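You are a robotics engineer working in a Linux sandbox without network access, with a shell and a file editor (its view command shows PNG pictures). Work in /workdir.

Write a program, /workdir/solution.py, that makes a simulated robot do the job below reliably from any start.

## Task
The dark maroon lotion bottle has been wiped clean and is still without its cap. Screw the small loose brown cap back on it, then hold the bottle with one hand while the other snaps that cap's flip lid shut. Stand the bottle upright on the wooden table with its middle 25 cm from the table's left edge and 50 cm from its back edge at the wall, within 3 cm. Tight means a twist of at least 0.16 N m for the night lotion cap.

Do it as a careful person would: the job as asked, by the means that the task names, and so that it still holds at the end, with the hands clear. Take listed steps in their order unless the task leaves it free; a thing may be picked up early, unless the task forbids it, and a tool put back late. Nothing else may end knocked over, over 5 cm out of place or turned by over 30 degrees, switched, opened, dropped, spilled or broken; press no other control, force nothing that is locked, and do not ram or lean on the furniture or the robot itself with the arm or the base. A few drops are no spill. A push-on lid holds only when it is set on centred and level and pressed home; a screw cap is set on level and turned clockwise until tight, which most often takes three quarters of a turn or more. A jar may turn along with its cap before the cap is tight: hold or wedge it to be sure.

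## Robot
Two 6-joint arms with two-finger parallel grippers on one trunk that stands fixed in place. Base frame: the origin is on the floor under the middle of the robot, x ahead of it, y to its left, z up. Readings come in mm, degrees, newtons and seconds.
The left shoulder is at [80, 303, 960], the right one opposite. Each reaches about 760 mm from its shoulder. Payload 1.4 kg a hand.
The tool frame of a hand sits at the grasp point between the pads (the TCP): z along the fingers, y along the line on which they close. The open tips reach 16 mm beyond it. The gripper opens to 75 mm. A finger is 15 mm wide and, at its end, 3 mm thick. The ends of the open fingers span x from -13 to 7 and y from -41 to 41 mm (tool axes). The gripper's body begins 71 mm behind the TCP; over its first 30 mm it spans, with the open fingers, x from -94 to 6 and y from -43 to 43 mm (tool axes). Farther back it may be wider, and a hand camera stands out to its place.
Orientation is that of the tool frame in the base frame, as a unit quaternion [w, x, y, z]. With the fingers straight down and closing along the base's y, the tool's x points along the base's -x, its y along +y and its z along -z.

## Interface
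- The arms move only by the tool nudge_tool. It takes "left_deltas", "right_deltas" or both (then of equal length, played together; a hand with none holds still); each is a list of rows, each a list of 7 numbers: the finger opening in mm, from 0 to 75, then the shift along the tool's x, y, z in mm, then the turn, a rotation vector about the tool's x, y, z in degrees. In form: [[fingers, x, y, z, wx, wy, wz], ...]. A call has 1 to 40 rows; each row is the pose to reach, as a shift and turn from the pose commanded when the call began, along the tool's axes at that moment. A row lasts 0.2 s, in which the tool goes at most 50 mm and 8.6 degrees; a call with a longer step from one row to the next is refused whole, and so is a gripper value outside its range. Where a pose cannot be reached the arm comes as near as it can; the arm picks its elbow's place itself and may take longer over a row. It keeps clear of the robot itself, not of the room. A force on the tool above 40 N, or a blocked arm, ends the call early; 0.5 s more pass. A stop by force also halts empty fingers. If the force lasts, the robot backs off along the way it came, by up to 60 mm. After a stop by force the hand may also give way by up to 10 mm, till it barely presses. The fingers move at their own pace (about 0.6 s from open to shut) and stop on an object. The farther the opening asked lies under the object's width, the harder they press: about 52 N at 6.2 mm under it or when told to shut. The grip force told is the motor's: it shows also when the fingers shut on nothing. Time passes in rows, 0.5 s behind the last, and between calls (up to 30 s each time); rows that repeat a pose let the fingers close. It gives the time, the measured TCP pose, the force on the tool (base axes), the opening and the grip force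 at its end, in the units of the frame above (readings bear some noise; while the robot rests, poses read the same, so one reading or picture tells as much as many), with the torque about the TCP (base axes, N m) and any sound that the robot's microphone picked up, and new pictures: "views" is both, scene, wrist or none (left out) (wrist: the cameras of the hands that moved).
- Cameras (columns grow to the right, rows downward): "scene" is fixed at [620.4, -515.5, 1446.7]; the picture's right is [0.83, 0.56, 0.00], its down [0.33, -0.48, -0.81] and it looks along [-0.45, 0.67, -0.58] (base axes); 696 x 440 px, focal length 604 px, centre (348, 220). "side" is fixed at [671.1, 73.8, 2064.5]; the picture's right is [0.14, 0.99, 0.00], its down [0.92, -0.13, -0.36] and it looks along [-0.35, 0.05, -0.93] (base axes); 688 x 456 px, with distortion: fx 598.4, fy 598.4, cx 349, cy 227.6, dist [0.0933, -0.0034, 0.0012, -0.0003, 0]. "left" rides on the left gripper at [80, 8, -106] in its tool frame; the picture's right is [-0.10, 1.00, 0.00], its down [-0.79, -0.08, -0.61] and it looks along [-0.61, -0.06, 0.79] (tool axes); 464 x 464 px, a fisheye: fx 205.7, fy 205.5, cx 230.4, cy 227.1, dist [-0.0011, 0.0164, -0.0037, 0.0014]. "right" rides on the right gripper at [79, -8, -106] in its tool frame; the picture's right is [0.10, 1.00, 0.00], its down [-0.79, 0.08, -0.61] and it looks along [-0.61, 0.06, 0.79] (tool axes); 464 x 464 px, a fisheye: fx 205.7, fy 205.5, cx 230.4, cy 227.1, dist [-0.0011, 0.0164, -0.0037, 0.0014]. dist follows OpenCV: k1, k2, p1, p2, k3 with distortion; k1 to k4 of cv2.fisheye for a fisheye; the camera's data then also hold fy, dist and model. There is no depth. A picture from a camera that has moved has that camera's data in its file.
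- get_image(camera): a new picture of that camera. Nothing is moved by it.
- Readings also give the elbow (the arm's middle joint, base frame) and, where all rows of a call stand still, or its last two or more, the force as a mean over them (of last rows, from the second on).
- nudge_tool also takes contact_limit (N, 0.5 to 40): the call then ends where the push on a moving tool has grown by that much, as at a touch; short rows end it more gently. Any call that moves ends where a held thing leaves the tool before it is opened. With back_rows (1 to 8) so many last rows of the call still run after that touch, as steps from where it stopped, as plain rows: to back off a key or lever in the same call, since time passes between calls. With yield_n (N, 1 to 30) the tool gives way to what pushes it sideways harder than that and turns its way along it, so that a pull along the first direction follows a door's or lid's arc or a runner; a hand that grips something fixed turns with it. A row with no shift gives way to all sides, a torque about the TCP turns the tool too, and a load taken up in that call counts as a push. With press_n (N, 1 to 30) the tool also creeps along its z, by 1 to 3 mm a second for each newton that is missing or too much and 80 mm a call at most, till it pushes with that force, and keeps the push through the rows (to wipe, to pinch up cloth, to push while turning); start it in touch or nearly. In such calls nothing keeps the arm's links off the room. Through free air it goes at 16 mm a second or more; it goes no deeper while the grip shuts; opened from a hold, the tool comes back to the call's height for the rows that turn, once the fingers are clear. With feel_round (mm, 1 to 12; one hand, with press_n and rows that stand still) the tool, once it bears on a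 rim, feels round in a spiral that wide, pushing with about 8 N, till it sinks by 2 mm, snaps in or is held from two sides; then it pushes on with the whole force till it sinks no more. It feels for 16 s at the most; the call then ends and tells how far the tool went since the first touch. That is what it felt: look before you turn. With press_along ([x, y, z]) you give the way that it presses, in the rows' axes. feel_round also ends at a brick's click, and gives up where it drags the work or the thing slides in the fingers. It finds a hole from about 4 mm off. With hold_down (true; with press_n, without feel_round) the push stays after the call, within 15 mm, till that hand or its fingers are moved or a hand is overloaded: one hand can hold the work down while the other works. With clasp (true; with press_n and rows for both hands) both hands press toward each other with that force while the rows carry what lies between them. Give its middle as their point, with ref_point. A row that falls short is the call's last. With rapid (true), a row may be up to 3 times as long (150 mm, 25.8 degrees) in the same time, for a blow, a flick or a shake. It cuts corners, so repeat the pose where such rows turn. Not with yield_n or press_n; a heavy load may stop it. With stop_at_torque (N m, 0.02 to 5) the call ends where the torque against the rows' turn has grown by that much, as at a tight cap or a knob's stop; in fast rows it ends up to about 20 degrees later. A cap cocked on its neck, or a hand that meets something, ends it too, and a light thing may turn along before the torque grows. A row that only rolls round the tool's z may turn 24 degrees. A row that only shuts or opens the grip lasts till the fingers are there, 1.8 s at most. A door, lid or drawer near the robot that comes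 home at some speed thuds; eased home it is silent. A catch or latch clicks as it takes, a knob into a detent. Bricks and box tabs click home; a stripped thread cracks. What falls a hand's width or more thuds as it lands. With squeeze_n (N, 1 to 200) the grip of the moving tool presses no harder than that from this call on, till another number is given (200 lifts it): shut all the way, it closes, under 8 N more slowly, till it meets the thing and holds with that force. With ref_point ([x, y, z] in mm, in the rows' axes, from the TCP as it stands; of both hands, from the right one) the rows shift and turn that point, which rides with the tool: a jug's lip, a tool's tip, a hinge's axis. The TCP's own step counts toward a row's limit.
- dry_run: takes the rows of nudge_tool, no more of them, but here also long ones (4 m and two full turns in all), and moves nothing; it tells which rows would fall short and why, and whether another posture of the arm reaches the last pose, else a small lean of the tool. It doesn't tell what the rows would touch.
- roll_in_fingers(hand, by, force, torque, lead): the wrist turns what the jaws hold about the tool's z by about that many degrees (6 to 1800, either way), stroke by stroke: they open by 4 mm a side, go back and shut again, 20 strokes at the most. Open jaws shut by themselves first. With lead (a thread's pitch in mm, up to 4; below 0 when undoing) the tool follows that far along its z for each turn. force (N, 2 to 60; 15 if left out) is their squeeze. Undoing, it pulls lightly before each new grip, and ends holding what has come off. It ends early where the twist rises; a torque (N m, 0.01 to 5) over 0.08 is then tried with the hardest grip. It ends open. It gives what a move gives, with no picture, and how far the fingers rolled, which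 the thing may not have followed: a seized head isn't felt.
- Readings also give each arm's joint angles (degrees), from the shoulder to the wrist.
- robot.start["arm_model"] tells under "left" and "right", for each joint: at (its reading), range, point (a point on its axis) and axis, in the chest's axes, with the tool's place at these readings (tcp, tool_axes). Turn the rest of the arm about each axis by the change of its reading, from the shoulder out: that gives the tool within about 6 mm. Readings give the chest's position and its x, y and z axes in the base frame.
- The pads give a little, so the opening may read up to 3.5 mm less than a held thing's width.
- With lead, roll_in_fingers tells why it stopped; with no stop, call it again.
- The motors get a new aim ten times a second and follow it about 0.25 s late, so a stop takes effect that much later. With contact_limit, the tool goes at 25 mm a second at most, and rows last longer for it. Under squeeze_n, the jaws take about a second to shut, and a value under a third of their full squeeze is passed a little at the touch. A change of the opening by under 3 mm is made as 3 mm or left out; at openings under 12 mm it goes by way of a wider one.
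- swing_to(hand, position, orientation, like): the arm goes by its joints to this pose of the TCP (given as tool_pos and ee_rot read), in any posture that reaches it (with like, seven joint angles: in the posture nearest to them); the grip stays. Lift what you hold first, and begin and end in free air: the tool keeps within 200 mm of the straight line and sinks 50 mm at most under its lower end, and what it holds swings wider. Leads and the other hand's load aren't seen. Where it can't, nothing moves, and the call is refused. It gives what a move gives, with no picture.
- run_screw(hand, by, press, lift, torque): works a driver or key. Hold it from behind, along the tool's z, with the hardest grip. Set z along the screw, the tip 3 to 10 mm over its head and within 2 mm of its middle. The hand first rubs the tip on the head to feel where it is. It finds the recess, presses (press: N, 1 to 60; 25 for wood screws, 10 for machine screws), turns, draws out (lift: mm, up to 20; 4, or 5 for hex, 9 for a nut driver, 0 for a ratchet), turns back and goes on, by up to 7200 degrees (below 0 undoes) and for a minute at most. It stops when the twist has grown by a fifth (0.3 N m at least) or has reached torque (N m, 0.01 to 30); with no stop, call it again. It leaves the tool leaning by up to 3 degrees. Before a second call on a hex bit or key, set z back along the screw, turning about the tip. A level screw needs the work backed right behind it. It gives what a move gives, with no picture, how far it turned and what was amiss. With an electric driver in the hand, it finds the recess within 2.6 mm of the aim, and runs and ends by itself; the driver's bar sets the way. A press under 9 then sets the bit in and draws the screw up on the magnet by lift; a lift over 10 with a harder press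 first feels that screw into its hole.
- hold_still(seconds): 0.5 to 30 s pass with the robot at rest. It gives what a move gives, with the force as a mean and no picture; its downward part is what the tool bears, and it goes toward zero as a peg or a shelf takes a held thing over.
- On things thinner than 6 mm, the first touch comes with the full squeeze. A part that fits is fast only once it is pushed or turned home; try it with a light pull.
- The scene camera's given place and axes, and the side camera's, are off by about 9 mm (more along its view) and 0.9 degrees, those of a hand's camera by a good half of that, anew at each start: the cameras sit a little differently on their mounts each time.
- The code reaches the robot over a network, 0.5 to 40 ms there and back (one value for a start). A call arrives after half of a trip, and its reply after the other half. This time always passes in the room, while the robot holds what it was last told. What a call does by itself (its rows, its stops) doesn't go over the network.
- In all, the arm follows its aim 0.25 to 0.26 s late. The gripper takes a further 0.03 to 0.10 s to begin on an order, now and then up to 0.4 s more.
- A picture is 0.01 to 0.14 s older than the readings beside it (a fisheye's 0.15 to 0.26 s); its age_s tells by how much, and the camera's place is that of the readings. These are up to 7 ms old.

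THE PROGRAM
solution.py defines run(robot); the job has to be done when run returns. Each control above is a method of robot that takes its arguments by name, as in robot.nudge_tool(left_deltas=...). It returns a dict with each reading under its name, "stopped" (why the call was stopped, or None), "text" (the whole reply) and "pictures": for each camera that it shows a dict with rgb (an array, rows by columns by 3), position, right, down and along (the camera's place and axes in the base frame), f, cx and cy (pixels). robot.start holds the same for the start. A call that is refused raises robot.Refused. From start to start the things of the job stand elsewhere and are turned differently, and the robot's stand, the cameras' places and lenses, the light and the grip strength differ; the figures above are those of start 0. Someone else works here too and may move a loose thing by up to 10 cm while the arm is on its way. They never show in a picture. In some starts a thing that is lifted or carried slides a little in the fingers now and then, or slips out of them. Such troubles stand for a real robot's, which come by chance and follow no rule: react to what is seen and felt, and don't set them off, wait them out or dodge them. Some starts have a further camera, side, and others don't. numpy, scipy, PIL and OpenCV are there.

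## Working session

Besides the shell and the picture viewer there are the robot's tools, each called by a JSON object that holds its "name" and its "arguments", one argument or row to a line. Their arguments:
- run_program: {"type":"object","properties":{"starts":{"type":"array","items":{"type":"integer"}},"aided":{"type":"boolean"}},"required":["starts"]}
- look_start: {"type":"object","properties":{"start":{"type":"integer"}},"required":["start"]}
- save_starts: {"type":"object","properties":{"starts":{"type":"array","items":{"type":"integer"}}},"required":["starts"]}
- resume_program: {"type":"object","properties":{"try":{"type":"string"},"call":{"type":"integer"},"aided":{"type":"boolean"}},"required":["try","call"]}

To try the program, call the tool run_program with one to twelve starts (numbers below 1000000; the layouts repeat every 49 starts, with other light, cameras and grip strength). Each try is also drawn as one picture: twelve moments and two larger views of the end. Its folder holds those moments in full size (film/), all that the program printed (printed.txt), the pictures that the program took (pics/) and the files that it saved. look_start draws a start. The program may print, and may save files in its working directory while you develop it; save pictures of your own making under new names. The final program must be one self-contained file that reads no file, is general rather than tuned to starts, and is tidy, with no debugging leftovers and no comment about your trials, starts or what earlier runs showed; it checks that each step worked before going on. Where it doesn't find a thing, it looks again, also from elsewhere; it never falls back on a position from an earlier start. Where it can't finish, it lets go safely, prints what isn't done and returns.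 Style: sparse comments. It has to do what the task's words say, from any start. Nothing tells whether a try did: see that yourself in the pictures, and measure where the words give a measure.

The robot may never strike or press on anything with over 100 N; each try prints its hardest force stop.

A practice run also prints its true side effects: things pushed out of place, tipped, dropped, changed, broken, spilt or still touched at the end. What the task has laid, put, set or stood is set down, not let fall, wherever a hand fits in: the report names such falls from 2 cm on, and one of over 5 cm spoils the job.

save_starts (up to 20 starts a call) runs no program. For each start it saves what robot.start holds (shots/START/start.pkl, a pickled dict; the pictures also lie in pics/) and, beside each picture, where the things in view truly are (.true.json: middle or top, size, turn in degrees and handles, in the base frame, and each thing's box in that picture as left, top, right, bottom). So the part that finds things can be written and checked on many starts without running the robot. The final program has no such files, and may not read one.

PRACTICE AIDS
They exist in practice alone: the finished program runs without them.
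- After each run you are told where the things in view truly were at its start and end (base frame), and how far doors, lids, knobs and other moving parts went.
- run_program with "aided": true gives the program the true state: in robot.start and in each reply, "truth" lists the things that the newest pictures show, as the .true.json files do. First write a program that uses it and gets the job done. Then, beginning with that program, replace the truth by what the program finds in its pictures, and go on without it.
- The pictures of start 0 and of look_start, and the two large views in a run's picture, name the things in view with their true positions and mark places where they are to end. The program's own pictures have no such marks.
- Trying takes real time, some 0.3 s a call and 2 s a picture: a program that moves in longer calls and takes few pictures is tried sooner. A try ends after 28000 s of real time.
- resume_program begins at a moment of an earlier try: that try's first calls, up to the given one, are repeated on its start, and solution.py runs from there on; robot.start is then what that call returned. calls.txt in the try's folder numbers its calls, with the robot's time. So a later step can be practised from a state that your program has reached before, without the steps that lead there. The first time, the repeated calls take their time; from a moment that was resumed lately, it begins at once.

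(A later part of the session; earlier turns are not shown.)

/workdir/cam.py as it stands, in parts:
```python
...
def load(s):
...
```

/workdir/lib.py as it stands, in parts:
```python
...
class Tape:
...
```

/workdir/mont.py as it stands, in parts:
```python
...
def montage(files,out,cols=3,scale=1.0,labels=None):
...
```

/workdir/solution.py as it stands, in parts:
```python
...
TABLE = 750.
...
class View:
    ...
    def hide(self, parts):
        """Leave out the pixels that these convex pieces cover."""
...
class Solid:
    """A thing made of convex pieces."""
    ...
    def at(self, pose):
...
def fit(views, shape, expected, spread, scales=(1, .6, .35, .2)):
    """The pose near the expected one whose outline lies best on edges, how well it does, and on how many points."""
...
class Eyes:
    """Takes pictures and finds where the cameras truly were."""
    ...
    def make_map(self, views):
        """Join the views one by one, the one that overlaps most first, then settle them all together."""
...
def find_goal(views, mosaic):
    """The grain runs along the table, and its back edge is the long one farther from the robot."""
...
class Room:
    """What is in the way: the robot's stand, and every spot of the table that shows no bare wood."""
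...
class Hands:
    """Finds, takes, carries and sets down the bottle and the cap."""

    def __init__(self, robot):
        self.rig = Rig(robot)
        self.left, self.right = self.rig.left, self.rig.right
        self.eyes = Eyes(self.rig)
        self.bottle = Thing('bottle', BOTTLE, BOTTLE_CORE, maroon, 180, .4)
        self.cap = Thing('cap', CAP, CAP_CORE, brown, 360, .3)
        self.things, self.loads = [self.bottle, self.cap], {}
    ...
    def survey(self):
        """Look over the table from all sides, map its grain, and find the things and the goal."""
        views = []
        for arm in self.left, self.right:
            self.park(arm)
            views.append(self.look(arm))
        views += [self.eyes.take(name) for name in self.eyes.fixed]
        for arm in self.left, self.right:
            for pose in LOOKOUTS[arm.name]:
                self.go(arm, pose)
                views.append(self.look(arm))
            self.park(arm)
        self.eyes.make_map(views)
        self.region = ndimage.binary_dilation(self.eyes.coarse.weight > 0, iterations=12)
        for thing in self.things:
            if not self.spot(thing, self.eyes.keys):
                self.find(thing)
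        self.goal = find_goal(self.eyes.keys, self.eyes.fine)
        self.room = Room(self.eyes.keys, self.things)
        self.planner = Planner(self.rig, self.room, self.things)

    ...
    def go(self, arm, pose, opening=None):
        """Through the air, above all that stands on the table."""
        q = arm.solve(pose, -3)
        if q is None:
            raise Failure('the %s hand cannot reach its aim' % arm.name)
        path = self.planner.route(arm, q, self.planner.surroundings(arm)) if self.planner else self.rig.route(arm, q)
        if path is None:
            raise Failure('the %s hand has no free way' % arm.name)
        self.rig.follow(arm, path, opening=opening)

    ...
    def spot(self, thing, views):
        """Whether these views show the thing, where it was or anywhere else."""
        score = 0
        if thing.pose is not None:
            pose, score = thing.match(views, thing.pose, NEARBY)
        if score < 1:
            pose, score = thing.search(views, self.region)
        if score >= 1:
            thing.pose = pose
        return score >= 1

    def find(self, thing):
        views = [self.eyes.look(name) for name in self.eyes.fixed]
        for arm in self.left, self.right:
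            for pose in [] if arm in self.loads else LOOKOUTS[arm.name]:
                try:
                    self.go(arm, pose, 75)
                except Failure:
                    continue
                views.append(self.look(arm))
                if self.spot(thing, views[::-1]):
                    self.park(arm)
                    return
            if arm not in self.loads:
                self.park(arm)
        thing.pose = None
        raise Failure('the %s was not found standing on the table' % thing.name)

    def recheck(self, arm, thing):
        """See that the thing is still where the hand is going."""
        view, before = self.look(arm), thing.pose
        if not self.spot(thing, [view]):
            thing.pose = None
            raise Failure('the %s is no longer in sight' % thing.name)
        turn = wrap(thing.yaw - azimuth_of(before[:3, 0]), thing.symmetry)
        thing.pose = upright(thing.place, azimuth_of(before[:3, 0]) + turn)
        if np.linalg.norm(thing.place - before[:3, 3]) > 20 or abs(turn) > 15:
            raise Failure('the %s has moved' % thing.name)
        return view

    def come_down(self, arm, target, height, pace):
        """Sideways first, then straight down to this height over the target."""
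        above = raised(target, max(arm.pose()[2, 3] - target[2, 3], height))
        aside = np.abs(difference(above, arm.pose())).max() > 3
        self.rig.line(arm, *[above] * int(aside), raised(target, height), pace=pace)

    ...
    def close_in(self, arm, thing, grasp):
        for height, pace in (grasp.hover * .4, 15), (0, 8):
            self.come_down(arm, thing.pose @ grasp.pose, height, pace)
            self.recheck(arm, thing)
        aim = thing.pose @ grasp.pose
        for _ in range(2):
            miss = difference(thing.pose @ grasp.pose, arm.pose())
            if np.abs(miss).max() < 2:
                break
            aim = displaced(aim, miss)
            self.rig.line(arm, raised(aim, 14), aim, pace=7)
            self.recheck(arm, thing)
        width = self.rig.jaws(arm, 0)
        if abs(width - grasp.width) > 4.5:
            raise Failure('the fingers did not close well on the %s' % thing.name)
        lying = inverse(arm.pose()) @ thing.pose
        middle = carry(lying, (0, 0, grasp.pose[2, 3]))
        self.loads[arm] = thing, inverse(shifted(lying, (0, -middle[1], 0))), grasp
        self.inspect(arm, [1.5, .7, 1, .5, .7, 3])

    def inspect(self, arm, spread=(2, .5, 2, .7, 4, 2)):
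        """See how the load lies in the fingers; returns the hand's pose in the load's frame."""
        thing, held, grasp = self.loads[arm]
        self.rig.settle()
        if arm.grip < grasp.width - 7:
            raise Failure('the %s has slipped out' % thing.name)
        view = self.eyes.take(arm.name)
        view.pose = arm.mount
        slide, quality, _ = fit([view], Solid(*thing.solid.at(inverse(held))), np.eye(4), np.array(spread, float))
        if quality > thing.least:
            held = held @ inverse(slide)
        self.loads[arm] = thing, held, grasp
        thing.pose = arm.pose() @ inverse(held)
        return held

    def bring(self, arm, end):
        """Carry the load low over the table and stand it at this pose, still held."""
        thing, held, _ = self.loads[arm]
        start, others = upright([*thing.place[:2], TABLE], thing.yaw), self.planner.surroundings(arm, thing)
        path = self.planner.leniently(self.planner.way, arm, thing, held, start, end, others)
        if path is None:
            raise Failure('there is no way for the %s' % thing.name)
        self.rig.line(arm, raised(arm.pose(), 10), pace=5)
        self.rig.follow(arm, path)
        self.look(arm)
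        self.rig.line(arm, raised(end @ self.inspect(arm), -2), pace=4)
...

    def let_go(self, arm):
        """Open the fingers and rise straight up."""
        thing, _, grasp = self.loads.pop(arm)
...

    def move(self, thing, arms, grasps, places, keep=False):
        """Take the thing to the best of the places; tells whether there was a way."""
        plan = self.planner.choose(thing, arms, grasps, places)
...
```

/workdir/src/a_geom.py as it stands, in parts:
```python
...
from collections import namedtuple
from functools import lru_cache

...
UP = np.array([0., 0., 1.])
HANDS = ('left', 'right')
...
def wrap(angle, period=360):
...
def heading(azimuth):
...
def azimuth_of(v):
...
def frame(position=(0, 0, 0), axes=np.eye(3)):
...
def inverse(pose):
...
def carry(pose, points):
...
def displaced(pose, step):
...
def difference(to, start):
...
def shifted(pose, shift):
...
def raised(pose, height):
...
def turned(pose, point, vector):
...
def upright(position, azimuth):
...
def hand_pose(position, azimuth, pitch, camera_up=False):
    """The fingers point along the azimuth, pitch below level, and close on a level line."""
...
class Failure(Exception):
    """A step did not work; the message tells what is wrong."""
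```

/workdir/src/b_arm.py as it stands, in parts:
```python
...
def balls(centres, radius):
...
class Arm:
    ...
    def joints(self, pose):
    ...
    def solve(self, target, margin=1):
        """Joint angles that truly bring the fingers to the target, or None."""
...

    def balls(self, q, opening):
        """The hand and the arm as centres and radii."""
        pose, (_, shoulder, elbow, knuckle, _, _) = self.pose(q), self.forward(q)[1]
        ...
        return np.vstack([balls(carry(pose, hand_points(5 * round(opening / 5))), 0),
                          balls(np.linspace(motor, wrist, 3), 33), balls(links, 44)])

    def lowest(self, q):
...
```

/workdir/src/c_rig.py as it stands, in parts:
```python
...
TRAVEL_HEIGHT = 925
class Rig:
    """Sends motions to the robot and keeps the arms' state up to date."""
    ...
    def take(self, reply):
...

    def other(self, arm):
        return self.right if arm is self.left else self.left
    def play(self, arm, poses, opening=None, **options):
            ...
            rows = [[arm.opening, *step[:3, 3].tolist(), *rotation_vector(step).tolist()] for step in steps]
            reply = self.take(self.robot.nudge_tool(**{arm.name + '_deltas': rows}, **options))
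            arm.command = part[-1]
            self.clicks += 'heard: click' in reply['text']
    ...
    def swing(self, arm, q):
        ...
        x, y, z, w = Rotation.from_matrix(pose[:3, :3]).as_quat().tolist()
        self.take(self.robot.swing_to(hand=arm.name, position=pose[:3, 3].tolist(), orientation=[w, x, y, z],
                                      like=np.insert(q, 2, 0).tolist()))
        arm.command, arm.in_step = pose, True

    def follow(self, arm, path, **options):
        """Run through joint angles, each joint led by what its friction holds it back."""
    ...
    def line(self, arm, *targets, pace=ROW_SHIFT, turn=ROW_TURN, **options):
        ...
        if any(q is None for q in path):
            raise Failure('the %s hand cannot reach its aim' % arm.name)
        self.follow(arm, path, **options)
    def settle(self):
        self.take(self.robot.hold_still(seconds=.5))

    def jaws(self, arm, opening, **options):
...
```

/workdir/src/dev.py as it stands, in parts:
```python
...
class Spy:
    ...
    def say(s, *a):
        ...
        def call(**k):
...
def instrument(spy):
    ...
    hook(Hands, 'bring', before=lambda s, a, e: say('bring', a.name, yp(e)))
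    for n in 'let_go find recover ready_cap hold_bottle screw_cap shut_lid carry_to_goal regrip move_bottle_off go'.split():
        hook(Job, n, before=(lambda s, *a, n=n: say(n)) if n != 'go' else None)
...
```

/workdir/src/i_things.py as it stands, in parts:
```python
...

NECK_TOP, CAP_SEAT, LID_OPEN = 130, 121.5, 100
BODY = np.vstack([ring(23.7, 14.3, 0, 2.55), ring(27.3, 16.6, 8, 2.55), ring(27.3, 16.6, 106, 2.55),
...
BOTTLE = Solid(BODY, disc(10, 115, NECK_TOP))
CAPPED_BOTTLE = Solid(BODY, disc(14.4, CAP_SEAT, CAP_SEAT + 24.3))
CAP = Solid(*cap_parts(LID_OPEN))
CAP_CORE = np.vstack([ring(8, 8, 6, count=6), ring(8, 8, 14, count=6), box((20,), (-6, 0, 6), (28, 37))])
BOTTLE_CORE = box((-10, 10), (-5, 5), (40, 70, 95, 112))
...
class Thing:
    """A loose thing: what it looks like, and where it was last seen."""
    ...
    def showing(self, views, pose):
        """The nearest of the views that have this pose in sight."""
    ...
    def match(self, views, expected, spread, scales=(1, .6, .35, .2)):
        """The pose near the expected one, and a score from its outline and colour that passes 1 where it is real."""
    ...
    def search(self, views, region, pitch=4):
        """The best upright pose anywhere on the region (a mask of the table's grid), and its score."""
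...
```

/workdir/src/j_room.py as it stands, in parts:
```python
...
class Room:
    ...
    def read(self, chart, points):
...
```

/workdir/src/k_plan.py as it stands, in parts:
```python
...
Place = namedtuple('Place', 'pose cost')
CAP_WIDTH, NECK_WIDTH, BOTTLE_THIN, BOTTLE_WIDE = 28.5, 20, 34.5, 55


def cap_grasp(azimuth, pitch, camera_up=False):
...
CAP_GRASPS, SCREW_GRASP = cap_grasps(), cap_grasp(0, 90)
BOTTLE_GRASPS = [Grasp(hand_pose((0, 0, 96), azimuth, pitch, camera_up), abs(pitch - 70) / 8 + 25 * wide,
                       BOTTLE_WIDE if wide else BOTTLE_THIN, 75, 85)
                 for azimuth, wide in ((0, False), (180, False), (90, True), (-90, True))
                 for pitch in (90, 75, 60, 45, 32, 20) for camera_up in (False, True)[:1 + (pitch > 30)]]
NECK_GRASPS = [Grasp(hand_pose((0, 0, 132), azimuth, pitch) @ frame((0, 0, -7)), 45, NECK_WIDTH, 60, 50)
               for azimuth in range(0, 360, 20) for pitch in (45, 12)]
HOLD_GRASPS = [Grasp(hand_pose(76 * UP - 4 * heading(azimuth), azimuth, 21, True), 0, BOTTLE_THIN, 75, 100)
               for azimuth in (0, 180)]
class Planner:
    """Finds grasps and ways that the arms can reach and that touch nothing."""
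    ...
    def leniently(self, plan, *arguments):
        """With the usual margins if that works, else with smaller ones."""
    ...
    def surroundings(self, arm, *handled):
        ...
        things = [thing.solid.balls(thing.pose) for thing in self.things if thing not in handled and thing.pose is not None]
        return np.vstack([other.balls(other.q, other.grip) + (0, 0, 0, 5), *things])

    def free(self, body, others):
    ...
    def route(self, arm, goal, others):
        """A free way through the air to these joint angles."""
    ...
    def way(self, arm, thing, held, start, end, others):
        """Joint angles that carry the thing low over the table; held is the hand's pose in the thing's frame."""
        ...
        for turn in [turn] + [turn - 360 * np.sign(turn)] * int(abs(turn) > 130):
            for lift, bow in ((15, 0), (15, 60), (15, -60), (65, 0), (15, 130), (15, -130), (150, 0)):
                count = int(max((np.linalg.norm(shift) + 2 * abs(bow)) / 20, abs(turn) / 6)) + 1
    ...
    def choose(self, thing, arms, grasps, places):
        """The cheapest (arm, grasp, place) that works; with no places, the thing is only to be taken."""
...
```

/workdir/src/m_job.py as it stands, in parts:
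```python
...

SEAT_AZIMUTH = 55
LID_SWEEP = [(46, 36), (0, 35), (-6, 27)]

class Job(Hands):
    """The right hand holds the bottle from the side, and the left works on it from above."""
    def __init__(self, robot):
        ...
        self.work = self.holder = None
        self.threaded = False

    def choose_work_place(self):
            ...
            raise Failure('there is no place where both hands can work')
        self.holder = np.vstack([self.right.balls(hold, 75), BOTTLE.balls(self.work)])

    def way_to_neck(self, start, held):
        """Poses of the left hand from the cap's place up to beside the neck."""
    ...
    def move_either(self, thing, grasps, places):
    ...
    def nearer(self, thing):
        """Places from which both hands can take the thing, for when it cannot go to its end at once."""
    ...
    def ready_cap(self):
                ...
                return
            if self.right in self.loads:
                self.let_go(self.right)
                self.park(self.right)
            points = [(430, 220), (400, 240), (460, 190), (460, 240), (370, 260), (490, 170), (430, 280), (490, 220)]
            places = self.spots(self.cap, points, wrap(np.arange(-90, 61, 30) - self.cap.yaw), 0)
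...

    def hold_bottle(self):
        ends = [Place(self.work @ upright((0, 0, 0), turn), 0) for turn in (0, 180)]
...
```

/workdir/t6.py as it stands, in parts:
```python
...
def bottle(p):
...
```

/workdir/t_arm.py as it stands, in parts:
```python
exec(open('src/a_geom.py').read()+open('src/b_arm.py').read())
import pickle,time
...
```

```bash
cd /workdir; cat > t12.py <<'E'
from lib import *
import re
out,r=pickle.load(open('runs/020_start6/probe.pkl','rb'))
t=Tape('019_start6');g=Rig(t);g.take(r);L,R=g.left,g.right
print('right',R.read[:3,3],R.q)
for xy,az,n,poses,tx in out:
    m=re.findall(r'row (\d+): ([^;]*); short by ([\d.]+) mm and ([\d.]+)',tx)
    if not m: print(np.round(xy),az,tx[:60]);continue
    k,why,sh,an=m[0];k=int(k)-1
    if 'other arm' not in why: print(np.round(xy),az,why[:40]);continue
    p=raised(poses[k],float(sh));q=L.joints(p)
    a,b=L.balls(q,31),R.balls(R.q,35)
    d=spatial.distance.cdist(a[:,:3],b[:,:3])-a[:,3:]-b[:,3];i,j=np.unravel_index(d.argmin(),d.shape)
    print(np.round(xy),az,k-n,'z%.0f'%(p[2,3]-R.read[2,3]),an,'gap %.0f'%d.min(),carry(inverse(p),a[i,:3]).round().astype(int),carry(inverse(R.read),b[j,:3]).round().astype(int))
E
python3 t12.py | cut -c1-110 | awk 'NR<28 || NR>40'
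```

```text
right [406.3 110.4 843.4] [ 68.3  67.4  65.2  37.1 157.2 -99.4]
[410. 109.] 55 every row is in reach
[410. 109.] 40 every row is in reach
[410. 109.] 25 every row is in reach
[410. 109.] 10 every row is in reach
[410. 109.] -5 every row is in reach
[410. 109.] -20 every row is in reach
[410. 109.] -35 every row is in reach
[410. 109.] -50 every row is in reach
[410. 109.] -65 every row is in reach
[410. 109.] -80 every row is in reach
[410. 109.] -95 every row is in reach
[410. 109.] -110 every row is in reach
[410. 109.] -125 joint 6 at its end (1 is at the shoulder
[404. 109.] 55 every row is in reach
[404. 109.] 40 every row is in reach
[404. 109.] 25 every row is in reach
[404. 109.] 10 every row is in reach
[404. 109.] -5 every row is in reach
[404. 109.] -20 every row is in reach
[404. 109.] -35 every row is in reach
[404. 109.] -50 every row is in reach
[404. 109.] -65 every row is in reach
[404. 109.] -80 every row is in reach
[404. 109.] -95 every row is in reach
[404. 109.] -110 every row is in reach
[404. 109.] -125 joint 6 at its end (1 is at the shoulder
[370 200] -90 6 z0 0.0 gap -20 [ -44    0 -138] [ 102  -26 -103]
[370 200] -60 every row is in reach
[370 200] -30 7 z-45 0.0 gap 6 [-30 -52 -76] [  6 -18 -53]
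[370 200] 0 7 z-24 0.0 gap -12 [102 -26 -90] [ -10    6 -181]
[370 200] 30 6 z2 0.0 gap -7 [102  26 -90] [  23   11 -195]
[370 200] 60 every row is in reach
[370 240] -90 every row is in reach
[370 240] -60 every row is in reach
[370 240] -30 every row is in reach
[370 240] 0 7 z-26 0.0 gap 10 [  7 -52 -61] [  7 -52 -76]
[370 240] 30 7 z-24 0.0 gap 10 [102   9 -90] [ -10    6 -181]
[370 240] 60 every row is in reach
[370 280] -90 every row is in reach
[370 280] -60 every row is in reach
[370 280] -30 every row is in reach
[370 280] 0 every row is in reach
[370 280] 30 7 z-25 0.0 gap 29 [102 -26 -90] [ -10    6 -181]
[370 280] 60 every row is in reach
[400 200] -90 every row is in reach
[400 200] -60 every row is in reach
[400 200] -30 every row is in reach
[400 200] 0 every row is in reach
[400 200] 30 every row is in reach
[400 200] 60 every row is in reach
[400 240] -90 every row is in reach
[400 240] -60 every row is in reach
[400 240] -30 every row is in reach
[400 240] 0 8 z-63 0.0 gap 28 [  7 -52 -76] [  6 -45 -45]
[400 240] 30 every row is in reach
[400 240] 60 every row is in reach
[400 280] -90 every row is in reach
[400 280] -60 every row is in reach
[400 280] -30 every row is in reach
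[400 280] 0 every row is in reach
[400 280] 30 every row is in reach
[400 280] 60 every row is in reach
[430 200] -90 every row is in reach
[430 200] -60 every row is in reach
[430 200] -30 every row is in reach
[430 200] 0 every row is in reach
[430 200] 30 every row is in reach
[430 200] 60 every row is in reach
[430 240] -90 every row is in reach
[430 240] -60 every row is in reach
[430 240] -30 every row is in reach
[430 240] 0 every row is in reach
[430 240] 30 every row is in reach
[430 240] 60 every row is in reach
[430 280] -90 every row is in reach
[430 280] -60 every row is in reach
[430 280] -30 every row is in reach
[430 280] 0 every row is in reach
[430 280] 30 every row is in reach
[430 280] 60 every row is in reach
[460 200] -90 every row is in reach
[460 200] -60 every row is in reach
[460 200] -30 every row is in reach
[460 200] 0 every row is in reach
[460 200] 30 every row is in reach
[460 200] 60 every row is in reach
[460 240] -90 every row is in reach
[460 240] -60 every row is in reach
[460 240] -30 every row is in reach
[460 240] 0 every row is in reach
[460 240] 30 every row is in reach
[460 240] 60 every row is in reach
[460 280] -90 every row is in reach
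[460 280] -60 every row is in reach
[460 280] -30 every row is in reach
[460 280] 0 every row is in reach
[460 280] 30 every row is in reach
[460 280] 60 every row is in reach
```

```bash
cd /workdir; ls runs/019_start6/film; cat mont.py; sed -n '1,200p' runs/019_start6/log.txt | tail -42 | cut -c1-330
```

```text
00_0s.png
01_17s.png
02_38s.png
03_66s.png
04_82s.png
05_103s.png
06_123s.png
07_144s.png
08_171s.png
09_201s.png
10_239s.png
11_276s.png
import sys,cv2,numpy as np
def montage(files,out,cols=3,scale=1.0,labels=None):
    ims=[cv2.imread(f) if isinstance(f,str) else f for f in files]
    ims=[cv2.resize(i,None,fx=scale,fy=scale,interpolation=cv2.INTER_AREA if scale<1 else cv2.INTER_CUBIC) for i in ims]
    h=max(i.shape[0] for i in ims);w=max(i.shape[1] for i in ims)
    rows=(len(ims)+cols-1)//cols
    M=np.zeros((rows*h,cols*w,3),np.uint8)
    for k,i in enumerate(ims):
        i=i.copy()
        if labels: cv2.putText(i,str(labels[k]),(4,16),0,0.55,(0,255,255),1)
        M[k//cols*h:k//cols*h+i.shape[0],k%cols*w:k%cols*w+i.shape[1]]=i
    cv2.imwrite(out,M)
[73 102]    inspect [ 1.8  0.2 -0.6 -0.2  0.7  0.3] g 34.80 (392.5 -15.6 750.6 y-38 t0.8) T(401 -20 750 y141 t0)
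[73 102]    grip 34.80 vs plan [ 1.1  0.2 -2.1  0.1  0.8  0.2]
[73 102] bring right (405.0 100.0 750.0 y-20 t0.0)
[79 107]    inspect [ 0.4 -0.4  8.3  0.6  2.1  0.7] g 35.00 (406.7 96.4 752.7 y-21 t2.4) T(414 93 750 y158 t2)
[80 109] take left cap az0 p90 w28
[83 112]    spot cap 1.68 (459.3 240.5 750.0 y-0 t0.0) T(467 237 750 y0 t0)
[86 115]    spot cap 1.36 (459.2 241.4 750.0 y-0 t0.0) T(467 237 750 y0 t0)
[89 118]    spot cap 1.28 (459.3 241.2 750.0 y-1 t0.0) T(467 237 750 y0 t0)
[92 121]    spot cap 1.23 (459.0 241.6 750.0 y0 t0.0) T(467 237 750 y0 t0)
[95 124]    spot cap 1.18 (459.2 240.8 750.0 y0 t0.0) T(467 237 750 y0 t0)
[98 126]    inspect [ 0.3 -0.2 -0.5 -0.  -0.   0.5] g 29.50 (458.8 240.4 750.5 y-0 t0.0) T(467 237 750 y0 t0)
[98 126]    grip 29.50 vs plan [ 0.3 -0.2 -0.7  0.5  0.   0.4]
[103 132]    inspect [-0.   0.   0.2 -0.1  0.   1.1] g 29.50 (454.8 187.1 903.7 y54 t0.5) T(463 184 903 y55 t1)
[106 135]    neck 1.33 (406.4 98.3 749.9 y-20 t0.0) T(415 95 750 y159 t0) cap (408.0 97.8 902.1 y55 t0.5) T(416 94 901 y56 t1)
[109 138]    neck 1.27 (406.2 98.0 749.8 y-20 t0.0) T(415 95 750 y159 t0) cap (406.5 98.1 883.7 y55 t0.1) T(415 95 883 y56 t0)
[110 140] seated -6.03 F [ 4.1 -1.7  7.2] (406.7 98.6 873.8 y55 t0.2)
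[128 160] stroke False 55:0.04/-6.0 46:0.08/-6.5 35:0.06/-6.6 25:0.09/-6.8 16:0.06/-6.6 5:0.06/-6.5 -5:0.09/-6.3 -15:0.08/-6.8 -24:0.08/-6.6 -35:0.09/-6.6 -45:0.07/-6.5 -55:0.04/-6.4 -65:0.08/-6.5 -75:0.07/-6.5 -85:0.04/-5.8 -95:0.04/-6.2 -105:0.04/-5.6 -115:0.07/-5.6 -125:0.07/-6.7
[128 160] regrip
[134 172]    sight cap 1.08 (405.2 98.0 874.5 y-113 t0.0) T(413 95 873 y-123 t1)
[137 175]    sight cap 1.18 (404.7 97.3 874.6 y-115 t0.0) T(413 95 873 y-123 t1)
[156 197] stroke False -113:0.04/-7.3 -123:0.11/-7.8 -133:0.06/-7.9 -142:0.05/-8.0 -152:0.07/-8.2 -163:0.04/-8.1 -173:0.05/-8.1 177:0.11/-8.3 168:0.05/-8.3 157:0.06/-8.1 147:0.06/-8.1 137:0.07/-8.1 127:0.07/-7.3 117:0.06/-7.4 107:0.05/-7.4 97:0.07/-7.5 88:0.15/-7.5 78:0.25/-7.5 69:0.35/-7.6
[156 197] regrip
[162 209]    sight cap 1.45 (406.5 98.8 872.2 y60 t0.0) T(414 95 871 y59 t0)
[165 212]    sight cap 1.56 (406.1 98.8 872.2 y59 t0.0) T(414 95 871 y59 t0)
[167 215] stroke True 60:0.00/-9.1 54:0.71/-9.0
[170 219] shut_lid
[172 220]    sight cap 1.47 (406.8 98.3 871.4 y55 t0.0) T(415 94 871 y56 t1)
[176 228]    | heard: click
[179 234] carry_to_goal
[179 234] let_go
[184 240]    spot bottle 1.03 (407.6 98.7 749.8 y-22 t0.0) T(415 95 750 y159 t0)
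[185 247] take left bottle az0 p60 w34
[188 251]    spot bottle 1.46 (408.2 98.7 749.8 y-23 t0.0) T(415 95 750 y159 t0)
[191 254]    spot bottle 1.46 (408.2 99.4 749.8 y-21 t0.0) T(415 95 750 y159 t0)
[194 256]    spot bottle 1.53 (407.0 98.9 749.8 y-22 t0.0) T(415 95 750 y159 t0)
[197 259]    inspect [-0.   0.2  0.7  0.1  0.   0.2] g 34.60 (407.1 98.9 749.1 y-22 t0.1) T(416 96 750 y159 t1)
[197 259]    grip 34.60 vs plan [-0.8  0.2 -1.6  0.3  0.2  1.2]
[197 259] bring left (534.4 54.3 750.0 y-22 t0.0)
[203 266]    inspect [ 1.2  0.   2.4 -0.1  0.2  0.6] g 34.50 (527.9 59.3 755.4 y-22 t1.3) T(536 55 755 y159 t0)
[204 267] let_go
[209 272]    spot bottle 1.33 (530.1 57.9 750.0 y-22 t0.0) T(537 54 750 y159 t0)
[210 276] DONE
```

```bash
cd /workdir; python3 -c "
from lib import *
ims=[cv2.imread('runs/019_start6/film/%s.png'%n) for n in ('07_144s','08_171s','09_201s')]
print(ims[0].shape)
montage([cv2.convertScaleAbs(i[120:400,150:520],alpha=1.6) for i in ims],'v/a.png',3,1.4)"
```

```text
(400, 640, 3)
```

View /workdir/v/a.png

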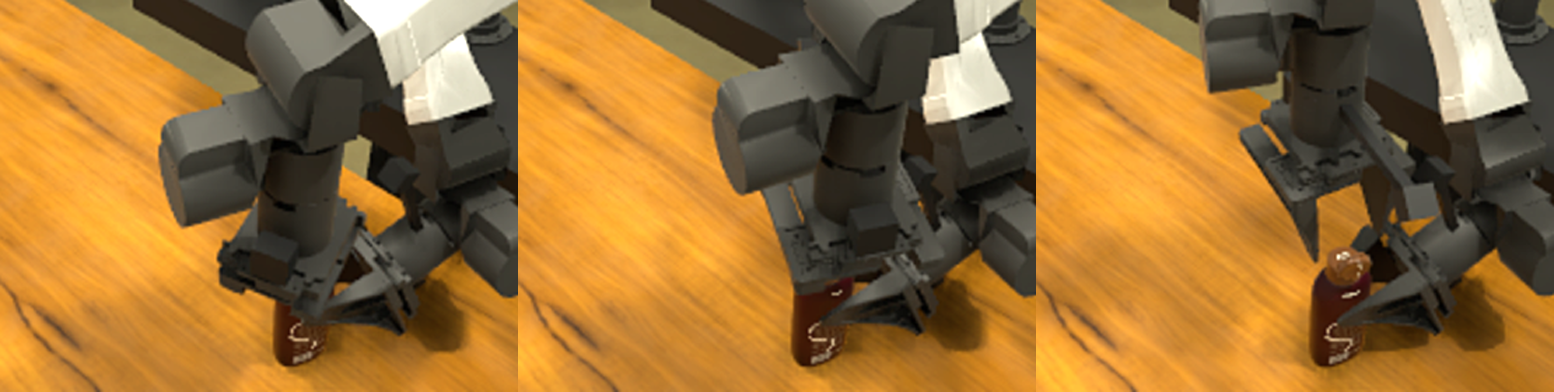

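```bash
cd /workdir; mkdir -p bak; cp -r src bak/src_019; python3 - <<'E'
import re
def sub(f,a,b):
    s=open(f).read(); assert s.count(a)==1,(f,a,s.count(a)); open(f,'w').write(s.replace(a,b))
sub('src/b_arm.py','''    def balls(self, q, opening):
        """The hand and the arm as centres and radii."""''','''    def balls(self, q, opening, girth=44):
        """The hand and the arm as centres and radii."""''')
sub('src/b_arm.py','balls(links, 44)])\n','''balls(links, girth)])

    def bulk(self, q, opening):
        """The space that the other arm has to keep out of."""
        return self.balls(q, opening, 65) + (0, 0, 0, 5)
''')
sub('src/k_plan.py','other.balls(other.q, other.grip) + (0, 0, 0, 5)','other.bulk(other.q, other.grip)')
sub('src/k_plan.py','for lift, bow in ((15, 0), (15, 60), (15, -60), (65, 0), (15, 130), (15, -130), (150, 0)):',
 'for lift, bow in ((LIFT, 0), (LIFT, 60), (LIFT, -60), (70, 0), (LIFT, 130), (LIFT, -130), (155, 0)):')
sub('src/k_plan.py',"CAP_WIDTH, NECK_WIDTH, BOTTLE_THIN, BOTTLE_WIDE = 28.5, 20, 34.5, 55\n","CAP_WIDTH, NECK_WIDTH, BOTTLE_THIN, BOTTLE_WIDE = 28.5, 20, 34.5, 55\nLIFT = 20\n")
sub('src/i_things.py','NECK_TOP, CAP_SEAT, LID_OPEN = 130, 121.5, 100','NECK_TOP, CAP_SEAT, LID_OPEN = 130, 121.5, 100')
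sub('src/c_rig.py','''            reply = self.take(self.robot.nudge_tool(**{arm.name + '_deltas': rows}, **options))
''','''            reply = self.call('nudge_tool', **{arm.name + '_deltas': rows}, **options)
''')
sub('src/c_rig.py','''    def other(self, arm):''','''    def call(self, control, **arguments):
        try:
            return self.take(getattr(self.robot, control)(**arguments))
        except self.robot.Refused as refusal:
            raise Failure('%s was refused: %s' % (control, refusal)) from None

    def other(self, arm):''')
sub('src/c_rig.py','''        self.take(self.robot.swing_to(hand=arm.name, position=pose[:3, 3].tolist(), orientation=[w, x, y, z],
                                      like=np.insert(q, 2, 0).tolist()))
        arm.command, arm.in_step = pose, True
''','''        reply = self.call('swing_to', hand=arm.name, position=pose[:3, 3].tolist(), orientation=[w, x, y, z],
                          like=np.insert(q, 2, 0).tolist())
        arm.command, arm.in_step = (arm.read, False) if reply['stopped'] else (pose, True)
''')
sub('src/c_rig.py',"self.take(self.robot.hold_still(seconds=.5))","self.call('hold_still', seconds=.5)")
E
cat > src/l_hands.py <<'E'


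# ---------------------------------------------------------------- looking for things, taking and placing them

PARK = {'left': hand_pose((280, 400, 975), 0, 90), 'right': hand_pose((280, -400, 975), 0, 90)}
LOOKOUTS = {hand: [hand_pose((300, side * 140, 955), -side * 80, 90), hand_pose((400, side * 90, 945), side * 40, 85),
                   hand_pose((560, side * 160, 985), 8 - side * 8, 45)] for hand, side in zip(HANDS, (1, -1))}
NEARBY = [5, 5, 0, 0, 0, 6]
Load = namedtuple('Load', 'thing held grasp origin')


class Hands:
    """Finds, takes, carries and sets down the bottle and the cap."""

    def __init__(self, robot):
        self.rig = Rig(robot)
        self.left, self.right = self.rig.left, self.rig.right
        self.eyes = Eyes(self.rig)
        self.bottle = Thing('bottle', BOTTLE, BOTTLE_CORE, maroon, 180, .4)
        self.cap = Thing('cap', CAP, CAP_CORE, brown, 360, .3)
        self.things, self.loads, self.rounds = [self.bottle, self.cap], {}, 0
        self.planner = self.room = self.goal = self.region = None

    def lookouts(self, arm):
        """Pictures from above the table; each round takes them from somewhat different places."""
        turn = (0, 20, -20)[self.rounds % 3]
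        for pose in LOOKOUTS[arm.name]:
            try:
                self.go(arm, turned(shifted(pose, (-abs(turn), turn, 0)), pose[:3, 3], turn * UP), 75)
            except Failure:
                continue
            yield self.look(arm)

    def survey(self):
        """Look over the table from all sides, map its grain, and find the things and the goal."""
        views = []
        for arm in self.left, self.right:
            self.park(arm)
            views.append(self.look(arm))
        views += [self.eyes.take(name) for name in self.eyes.fixed]
        for arm in self.left, self.right:
            views += self.lookouts(arm)
            self.park(arm)
        self.rounds += 1
        self.eyes.make_map(views)
        self.region = ndimage.binary_dilation(self.eyes.coarse.weight > 0, iterations=12)
        for thing in self.things:
            if not self.spot(thing, self.eyes.keys):
                self.find(thing)
        self.goal = find_goal(self.eyes.keys, self.eyes.fine)
        self.room = Room(self.eyes.keys, self.things)
        self.planner = Planner(self.rig, self.room, self.things)

    def look(self, arm):
        self.rig.settle()
        return self.eyes.look(arm.name) if self.eyes.keys else self.eyes.take(arm.name)

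    def go(self, arm, pose, opening=None, checked=True):
        """Through the air, above all that stands on the table."""
        q, path = arm.solve(pose, -3), None
        if q is None:
            raise Failure('the %s hand cannot reach its aim' % arm.name)
        if self.planner:
            path = self.planner.leniently(self.planner.route, arm, q, self.planner.surroundings(arm))
            if path is None and checked:
                raise Failure('the %s hand has no free way' % arm.name)
        self.rig.follow(arm, path or self.rig.route(arm, q), opening=opening)

    def rise(self, arm):
        """Straight up toward the travelling height, as far as the arm reaches."""
        for height in np.arange(TRAVEL_HEIGHT - arm.lowest(arm.q), 5, -15):
            if arm.solve(raised(arm.pose(), height)) is not None:
                return self.rig.line(arm, raised(arm.pose(), height), pace=15)

    def park(self, arm):
        if np.abs(difference(arm.pose(), PARK[arm.name])).max() > 40 or not arm.in_step:
            self.go(arm, PARK[arm.name], 75, checked=False)
        if not arm.in_step:
            self.rig.swing(arm, arm.solve(PARK[arm.name]))

    def spot(self, thing, views):
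        """Whether these views show the thing, where it was or anywhere else."""
        score = 0
        if thing.pose is not None:
            pose, score = thing.match(views, thing.pose, NEARBY)
        if score < 1:
            pose, score = thing.search(views, self.region)
        if score >= 1:
            thing.pose = pose
        return score >= 1

    def find(self, thing):
        """Look for the thing with every camera that is free."""
        views, thing.pose = [self.eyes.look(name) for name in self.eyes.fixed], None
        self.rounds += 1
        for arm in self.left, self.right:
            if arm not in self.loads:
                for view in self.lookouts(arm):
                    views.append(view)
                    if self.spot(thing, views):
                        return self.park(arm)
                self.park(arm)
        raise Failure('the %s was not found standing on the table' % thing.name)

    def recheck(self, arm, thing):
        """See that the thing is still where the hand is going."""
        view, before = self.look(arm), thing.pose
        if not self.spot(thing, [view]):
            thing.pose = None
            raise Failure('the %s is no longer in sight' % thing.name)
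        turn = wrap(thing.yaw - azimuth_of(before[:3, 0]), thing.symmetry)
        thing.pose = upright(thing.place, azimuth_of(before[:3, 0]) + turn)
        if np.linalg.norm(thing.place - before[:3, 3]) > 20 or abs(turn) > 15:
            raise Failure('the %s has moved' % thing.name)
        return view

    def glance(self, view, thing):
        """Notice if a thing that the hand is to keep clear of has been moved."""
        before = thing.pose
        if thing.showing([view], before) and self.spot(thing, [view]) and np.linalg.norm(thing.place - before[:3, 3]) > 20:
            raise Failure('the %s has moved' % thing.name)
        thing.pose = before

    def come_down(self, arm, target, height, pace):
        """Sideways first, then straight down to this height over the target."""
        above = raised(target, max(arm.pose()[2, 3] - target[2, 3], height))
        aside = np.abs(difference(above, arm.pose())).max() > 3
        self.rig.line(arm, *[above] * int(aside), raised(target, height), pace=pace)

    def take(self, arm, thing, grasp):
        self.go(arm, raised(thing.pose @ grasp.pose, grasp.hover), grasp.opening)
        view = self.recheck(arm, thing)
        for other in self.things:
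            if other is not thing and not self.loads:
                self.glance(view, other)
        self.close_in(arm, thing, grasp)

    def close_in(self, arm, thing, grasp):
        for height, pace in (grasp.hover * .4, 15), (0, 8):
            self.come_down(arm, thing.pose @ grasp.pose, height, pace)
            self.recheck(arm, thing)
        aim = thing.pose @ grasp.pose
        for _ in range(2):
            miss = difference(thing.pose @ grasp.pose, arm.pose())
            if np.abs(miss / (2.5, 2.5, 2.5, 2, 2, 3)).max() < 1:
                break
            aim = displaced(aim, miss)
            self.rig.line(arm, raised(aim, 14), aim, pace=7)
            self.recheck(arm, thing)
        width = self.rig.jaws(arm, 0)
        if abs(width - grasp.width) > 4.5:
            raise Failure('the fingers did not close well on the %s' % thing.name)
        lying = inverse(arm.pose()) @ thing.pose
        middle = carry(lying, (0, 0, grasp.pose[2, 3]))
        self.loads[arm] = Load(thing, inverse(shifted(lying, (0, -middle[1], 0))), grasp, thing.pose)
        self.inspect(arm, [[1.5, .7, 1, .5, .7, 3]])

    def holds(self, arm):
        return arm in self.loads and arm.grip > self.loads[arm].grasp.width - 7

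    def inspect(self, arm, spreads=((2, .5, 2, .7, 3, 2), (7, .5, 7, 1, 9, 3))):
        """See how the load lies in the fingers; returns the hand's pose in the load's frame."""
        thing, held = self.loads[arm][:2]
        self.rig.settle()
        if not self.holds(arm):
            raise Failure('the %s has slipped out' % thing.name)
        view, solid = self.eyes.take(arm.name), Solid(*thing.solid.at(inverse(held)))
        view.pose, least = arm.mount, thing.least
        for spread in spreads:
            slide, quality, _ = fit([view], solid, np.eye(4), np.array(spread, float))
            if quality > least:
                self.loads[arm], least = self.loads[arm]._replace(held=held @ inverse(slide)), quality * 1.1
        thing.pose = arm.pose() @ inverse(self.loads[arm].held)
        return self.loads[arm].held

    def bring(self, arm, end):
        """Carry the load low over the table and stand it at this pose, still held."""
        thing, held = self.loads[arm][:2]
        start, others = upright([*thing.place[:2], TABLE], thing.yaw), self.planner.surroundings(arm, thing)
        path = self.planner.leniently(self.planner.way, arm, thing, held, start, end, others)
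        if path is None:
            raise Failure('there is no way for the %s' % thing.name)
        self.rig.line(arm, raised(arm.pose(), 12), pace=6)
        self.rig.follow(arm, path)
        self.look(arm)
        self.inspect(arm)
        self.set_down(arm, end)

    def set_down(self, arm, end):
        thing, held = self.loads[arm][:2]
        self.come_down(arm, end @ held, 8, 12)
        self.rig.line(arm, raised(end @ held, -2), pace=4)
        thing.pose = upright([*(arm.pose() @ inverse(held))[:2, 3], TABLE], azimuth_of(end[:3, 0]))

    def let_go(self, arm):
        """Open the fingers and rise straight up."""
        thing, _, grasp, _ = self.loads.pop(arm)
        self.rig.line(arm, arm.pose())
        self.rig.jaws(arm, grasp.opening)
        self.rig.line(arm, raised(arm.pose(), grasp.hover), pace=15)
        self.recheck(arm, thing)

    def move(self, thing, arms, grasps, places, keep=False):
        """Take the thing to the best of the places; tells whether there was a way."""
        plan = self.planner.choose(thing, arms, grasps, places)
        if plan:
            arm, grasp, end = plan
            self.take(arm, thing, grasp)
            self.bring(arm, end)
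            if not keep:
                self.let_go(arm)
                self.park(arm)
        return plan is not None

    def withdraw(self, arm):
        """Stand down what the hand still holds, open it and take it out of the way."""
        if self.holds(arm):
            thing, held = self.loads[arm][:2]
            below = arm.pose() @ inverse(held)
            with suppress(Failure):
                self.set_down(arm, upright([*below[:2, 3], TABLE], azimuth_of(below[:3, 0])))
        elif arm in self.loads:
            self.loads[arm].thing.pose = None
        opening = self.loads.pop(arm).grasp.opening if arm in self.loads else max(arm.grip + 20, 55)
        with suppress(Failure):
            if arm.grip < 70:
                self.rig.jaws(arm, min(opening, 75))
            self.rise(arm)
        self.park(arm)
E
sed -i 's/^from functools import lru_cache/from contextlib import suppress\nfrom functools import lru_cache/' src/a_geom.py
python3 - <<'E'
s=open('/workdir/src/m_job.py').read()
head=s[:s.index('    def hold_bottle(self):')]
head=head.replace("        self.threaded = False\n","        self.cap_on, self.turn = False, 0\n").replace("self.right.balls(hold, 75), BOTTLE","self.right.bulk(hold, 45), BOTTLE")
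head=head.replace("SEAT_AZIMUTH = 55\n","SEAT_AZIMUTH, LAST_AZIMUTH = 55, -125\nSUNK, TIGHT = -3.5, .68\n")
head=head.replace("[(430, 220), (400, 240), (460, 190), (460, 240), (370, 260), (490, 170), (430, 280), (490, 220)]","[(450, 230), (430, 260), (470, 200), (470, 260), (400, 280), (490, 170), (440, 300), (400, 240)]")
head=head.replace('''            if self.right in self.loads:
                self.let_go(self.right)
                self.park(self.right)
            points''','''            self.withdraw(self.right)
            points''')
open('/workdir/src/m_job.py','w').write(head+'''    def holding(self):
        """Whether the right hand has the bottle standing at the work place, at the height that the left one clears."""
        return (self.holds(self.right) and any(self.loads[self.right].grasp is grasp for grasp in HOLD_GRASPS)
                and np.linalg.norm(self.bottle.place - self.work[:3, 3]) < 15
                and abs(self.right.pose()[2, 3] - TABLE - HOLD_GRASPS[0].pose[2, 3]) < 5)

    def hold_bottle(self):
        ends = [Place(self.work @ upright((0, 0, 0), turn), 0) for turn in (0, 180)]
        for _ in range(6):
            if self.holding():
                return
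            if self.right in self.loads:
                self.let_go(self.right)
            step = difference(self.bottle.pose, self.work)
            if np.linalg.norm(step[:2]) < 10 and abs(wrap(step[5], 180)) < 5:
                self.take(self.right, self.bottle, HOLD_GRASPS[int(abs(step[5]) > 90)])
            elif not self.move(self.bottle, [self.right], HOLD_GRASPS, ends, keep=True):
                self.park(self.right)
                if not self.move_either(self.bottle, BOTTLE_GRASPS + NECK_GRASPS, ends + self.nearer(self.bottle)):
                    break
        raise Failure('the bottle cannot be taken where it stands')

    def cap_pose(self):
        return self.left.pose() @ inverse(self.loads[self.left].held)

    def over_neck(self, height, azimuth=SEAT_AZIMUTH):
        """The left hand's pose that has the cap level, with its foot this far above the neck's rim."""
        return upright(self.bottle.place + (NECK_TOP + height) * UP, azimuth) @ self.loads[self.left].held

    def cap_height(self):
        return self.cap_pose()[2, 3] - self.bottle.place[2] - NECK_TOP

    def sight_neck(self):
        """Find the bottle as the left hand sees it past the cap."""
        view = self.look(self.left)
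        view.hide(CAP.at(self.cap_pose()))
        pose, score = self.bottle.match([view], self.bottle.pose, [3, 3, .3, .2, .2, 1.5])
        if score < .8:
            raise Failure('the neck of the bottle is not in sight')
        self.bottle.pose = upright(carry(pose, NECK_TOP * UP) - NECK_TOP * UP, azimuth_of(pose[:3, 0]))

    def centre_cap(self):
        """Bring the cap just above the neck; returns the aim that has it there."""
        left = self.left
        self.inspect(left)
        self.rig.line(left, self.over_neck(24), pace=20)
        self.sight_neck()
        self.inspect(left)
        aim = self.over_neck(4)
        for tries_left in range(4, -1, -1):
            self.rig.line(left, aim, pace=6)
            self.sight_neck()
            miss = difference(self.over_neck(4), left.pose())
            if np.linalg.norm(miss[:2]) < .8 or not tries_left:
                return aim
            aim = displaced(aim, miss)
            self.rig.line(left, raised(aim, 12), pace=12)

    def seat_cap(self):
        """Set the cap on the neck and start it on the thread."""
        left = self.left
        self.take(left, self.cap, SCREW_GRASP)
        self.rig.line(left, *self.way_to_neck(self.cap.pose, self.loads[left].held), pace=20)
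        self.look(left)
        for _ in range(3):
            self.rig.line(left, raised(self.centre_cap(), -16), pace=3)
            self.turn = 0
            jammed = self.stroke(12, SEAT_AZIMUTH - 50)
            self.inspect(left)
            if self.cap_height() < SUNK and not jammed:
                self.cap_on = True
                return
            self.rig.line(left, self.over_neck(self.cap_height() - 2), pace=10)
            self.rig.line(left, self.over_neck(24), pace=6)
        raise Failure('the cap does not go on the neck')

    def twist(self):
        return abs(self.left.torque[2])

    def stroke(self, press, end=LAST_AZIMUTH):
        """Turn the hand clockwise to this azimuth, in steps that shorten as the cap tightens; tells if it is tight."""
        start = azimuth_of(self.cap_pose()[:3, 0])
        span = wrap(azimuth_of(self.left.pose()[:3, 1]) - 90 - end - 90) + 90
        angle, strain, depth = 0, 0, self.cap_height()
        while angle < span:
            step = 3 if self.twist() > .3 else min(10, span - angle + .1)
            angle, self.turn, depth = angle + step, self.turn + step, min(depth, self.cap_height())
            q = self.left.solve(self.over_neck(depth - press, start - angle), -3)
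            if q is None:
                break
            self.rig.follow(self.left, [q])
            strain += step * (self.twist() > .6 * TIGHT)
            if self.twist() > TIGHT or strain > 35:
                return True
        return False

    def release_cap(self):
        left = self.left
        self.cap.pose = upright([*self.bottle.place[:2], self.cap_pose()[2, 3]], azimuth_of(self.cap_pose()[:3, 0]))
        del self.loads[left]
        self.rig.line(left, left.pose())
        self.rig.jaws(left, 60)
        self.rig.line(left, raised(left.pose(), 36), pace=12)

    def sight_cap(self):
        view = self.look(self.left)
        pose, score = self.cap.match([view], self.cap.pose, [2, 2, .5, 0, 0, 2.5])
        if score > .8:
            self.cap.pose = pose
        return score > .8

    def above_cap(self, azimuth):
        """Bring the left hand over the cap, turned as near to the azimuth as the lid allows; returns that grasp."""
        left = self.left
        grasp = cap_grasp(180 * (abs(wrap(self.cap.yaw - azimuth)) > 90), 90)
        above = raised(self.cap.pose @ grasp.pose, 36)
        if np.linalg.norm(left.pose()[:3, 3] - above[:3, 3]) > 20:
            self.go(left, shifted(above, 100 * heading(60) + 10 * UP), 60, checked=False)
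            self.rig.line(left, above, pace=20)
        else:
            now, wanted = [wrap(azimuth_of(pose[:3, 1]) - 55) for pose in (left.pose(), above)]
            angles = np.linspace(now - wanted, 0, 2 + int(abs(now - wanted) / 7))
            self.rig.line(left, *[turned(above, self.cap.place, angle * UP) for angle in angles[1:]])
        if not self.sight_cap():
            self.cap_on = self.cap_is_on()
            raise Failure('the cap is not seen as it was left on the neck')
        return grasp

    def cap_is_on(self):
        view = self.look(self.left)
        place = self.bottle.place + (CAP_SEAT + 1) * UP
        pose, score = max((self.cap.match([view], upright(place, yaw), [3, 3, 1.5, 0, 0, 15]) for yaw in range(0, 360, 30)),
                          key=lambda found: found[1])
        self.cap.pose = pose if score > .8 else None
        return score > .8

    def regrip(self):
        left = self.left
        grasp = self.above_cap(SEAT_AZIMUTH - 70)
        self.come_down(left, self.cap.pose @ grasp.pose, 0, 8)
        self.sight_cap()
        if abs(self.rig.jaws(left, 0) - CAP_WIDTH) > 4.5:
            raise Failure('the fingers did not close well on the cap')
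        self.loads[left] = Load(self.cap, grasp.pose, grasp, None)
        self.bottle.pose = upright([*self.cap.place[:2], self.bottle.place[2]], self.bottle.yaw)

    def screw_cap(self):
        if not self.cap_on:
            self.ready_cap()
        self.hold_bottle()
        if not self.cap_on:
            self.seat_cap()
        for _ in range(7):
            if self.left not in self.loads:
                self.regrip()
            tight = self.stroke(10 if self.turn < 170 else 4)
            self.release_cap()
            if tight:
                return
        raise Failure('the cap does not come tight')

    def shut_lid(self):
        """Tip the lid over with the shut fingers, and press on it till it clicks."""
        left = self.left
        self.hold_bottle()
        toward = self.above_cap((SEAT_AZIMUTH + LAST_AZIMUTH) / 2).pose[0, 0] < 0
        hinge = self.cap.pose[:3, 0]

        def tip(radius, height):
            return hand_pose(self.cap.place + (radius + 1.5 * (1 if toward else -1)) * hinge + (height + 16) * UP,
                             self.cap.yaw + (0 if toward else 180), 90)

        self.rig.line(left, tip(*LID_SWEEP[0]), pace=10)
        self.rig.jaws(left, 0)
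        clicks = self.rig.clicks
        self.rig.line(left, *[tip(*point) for point in LID_SWEEP], pace=5)
        for height in range(15, -12, -5):
            if self.rig.clicks > clicks:
                break
            self.rig.line(left, tip(LID_SWEEP[-1][0], height), pace=5)
        self.rig.line(left, tip(LID_SWEEP[-1][0], 45), pace=10)
        self.rig.line(left, shifted(raised(left.pose(), 5), 110 * heading(80)), pace=25)
        if self.rig.clicks == clicks:
            raise Failure('the lid did not snap shut')
        self.things.remove(self.cap)
        self.bottle.solid = CAPPED_BOTTLE

    def carry_to_goal(self):
        self.park(self.left)
        for _ in range(4):
            if self.right in self.loads:
                self.let_go(self.right)
                self.park(self.right)
            if np.linalg.norm(self.bottle.place - self.goal) < 10:
                return
            ends = [Place(upright(self.goal, self.bottle.yaw + turn), abs(turn) / 5) for turn in range(-120, 121, 15)]
            if not self.move_either(self.bottle, BOTTLE_GRASPS, ends + self.nearer(self.bottle)):
                break
        raise Failure('the bottle cannot be brought to its place')

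    def put_cap_back(self):
        left = self.left
        _, held, _, origin = self.loads[left]
        self.rig.line(left, self.over_neck(24), pace=6)
        self.rig.line(left, *self.way_to_neck(origin, held)[::-1], pace=20)

    def clear_hands(self, keep_hold):
        left = self.left
        with suppress(Failure):
            if self.holds(left) and self.loads[left].thing is self.cap:
                if self.cap_on:
                    self.release_cap()
                elif np.linalg.norm(self.cap_pose()[:2, 3] - self.bottle.place[:2]) < 60:
                    self.put_cap_back()
        for arm in left, self.right:
            if not (arm is self.right and keep_hold and self.holding()):
                with suppress(Failure):
                    self.withdraw(arm)

    def recover(self):
        """Get back to a known state: the hands out of the way, and each thing found."""
        self.clear_hands(keep_hold=True)
        for thing in self.things if self.planner else []:
            if thing.pose is None:
                try:
                    self.find(thing)
                except Failure:
                    self.withdraw(self.right)
                    self.find(thing)

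    def attempt(self, step):
        for tries in range(6):
            try:
                if tries:
                    self.recover()
                step()
                return True
            except Failure as trouble:
                print('Trouble:', trouble)
        return False
''')
E
cat > src/z_run.py <<'E'


def run(robot):
    job = Job(robot)
    steps = [(job.survey, 'finding the bottle, its cap and the edges of the table'),
             (job.choose_work_place, 'finding a place to work'),
             (job.screw_cap, 'screwing the cap on'),
             (job.shut_lid, 'snapping the lid shut'),
             (job.carry_to_goal, 'standing the bottle in its place')]
    while steps and job.attempt(steps[0][0]):
        steps.pop(0)
    job.clear_hands(keep_hold=False)
    print('Not done: ' + '; '.join(name for _, name in steps) if steps else 'Done.')
E
cat > p4.py <<'E'


final_run = run


def run(robot):
    spy = Spy(robot); instrument(spy)
    try:
        final_run(spy)
    except Exception:
        spy.say('CRASH', traceback.format_exc()[-900:]); print('CRASH')
E
cat > dv.sh <<'E'
#!/bin/bash
cd /workdir; ./bld.sh src/[a-z]_*.py src/dev.py ${1:-p4.py}
E
sed -i "s/for n in 'let_go find recover ready_cap/for n in 'withdraw put_cap_back centre_cap let_go find recover ready_cap/" src/dev.py; ./dv.sh; python3 -m pyflakes solution.py 2>/dev/null | head; python3 -c "import solution"
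```

```text
(no output)
```

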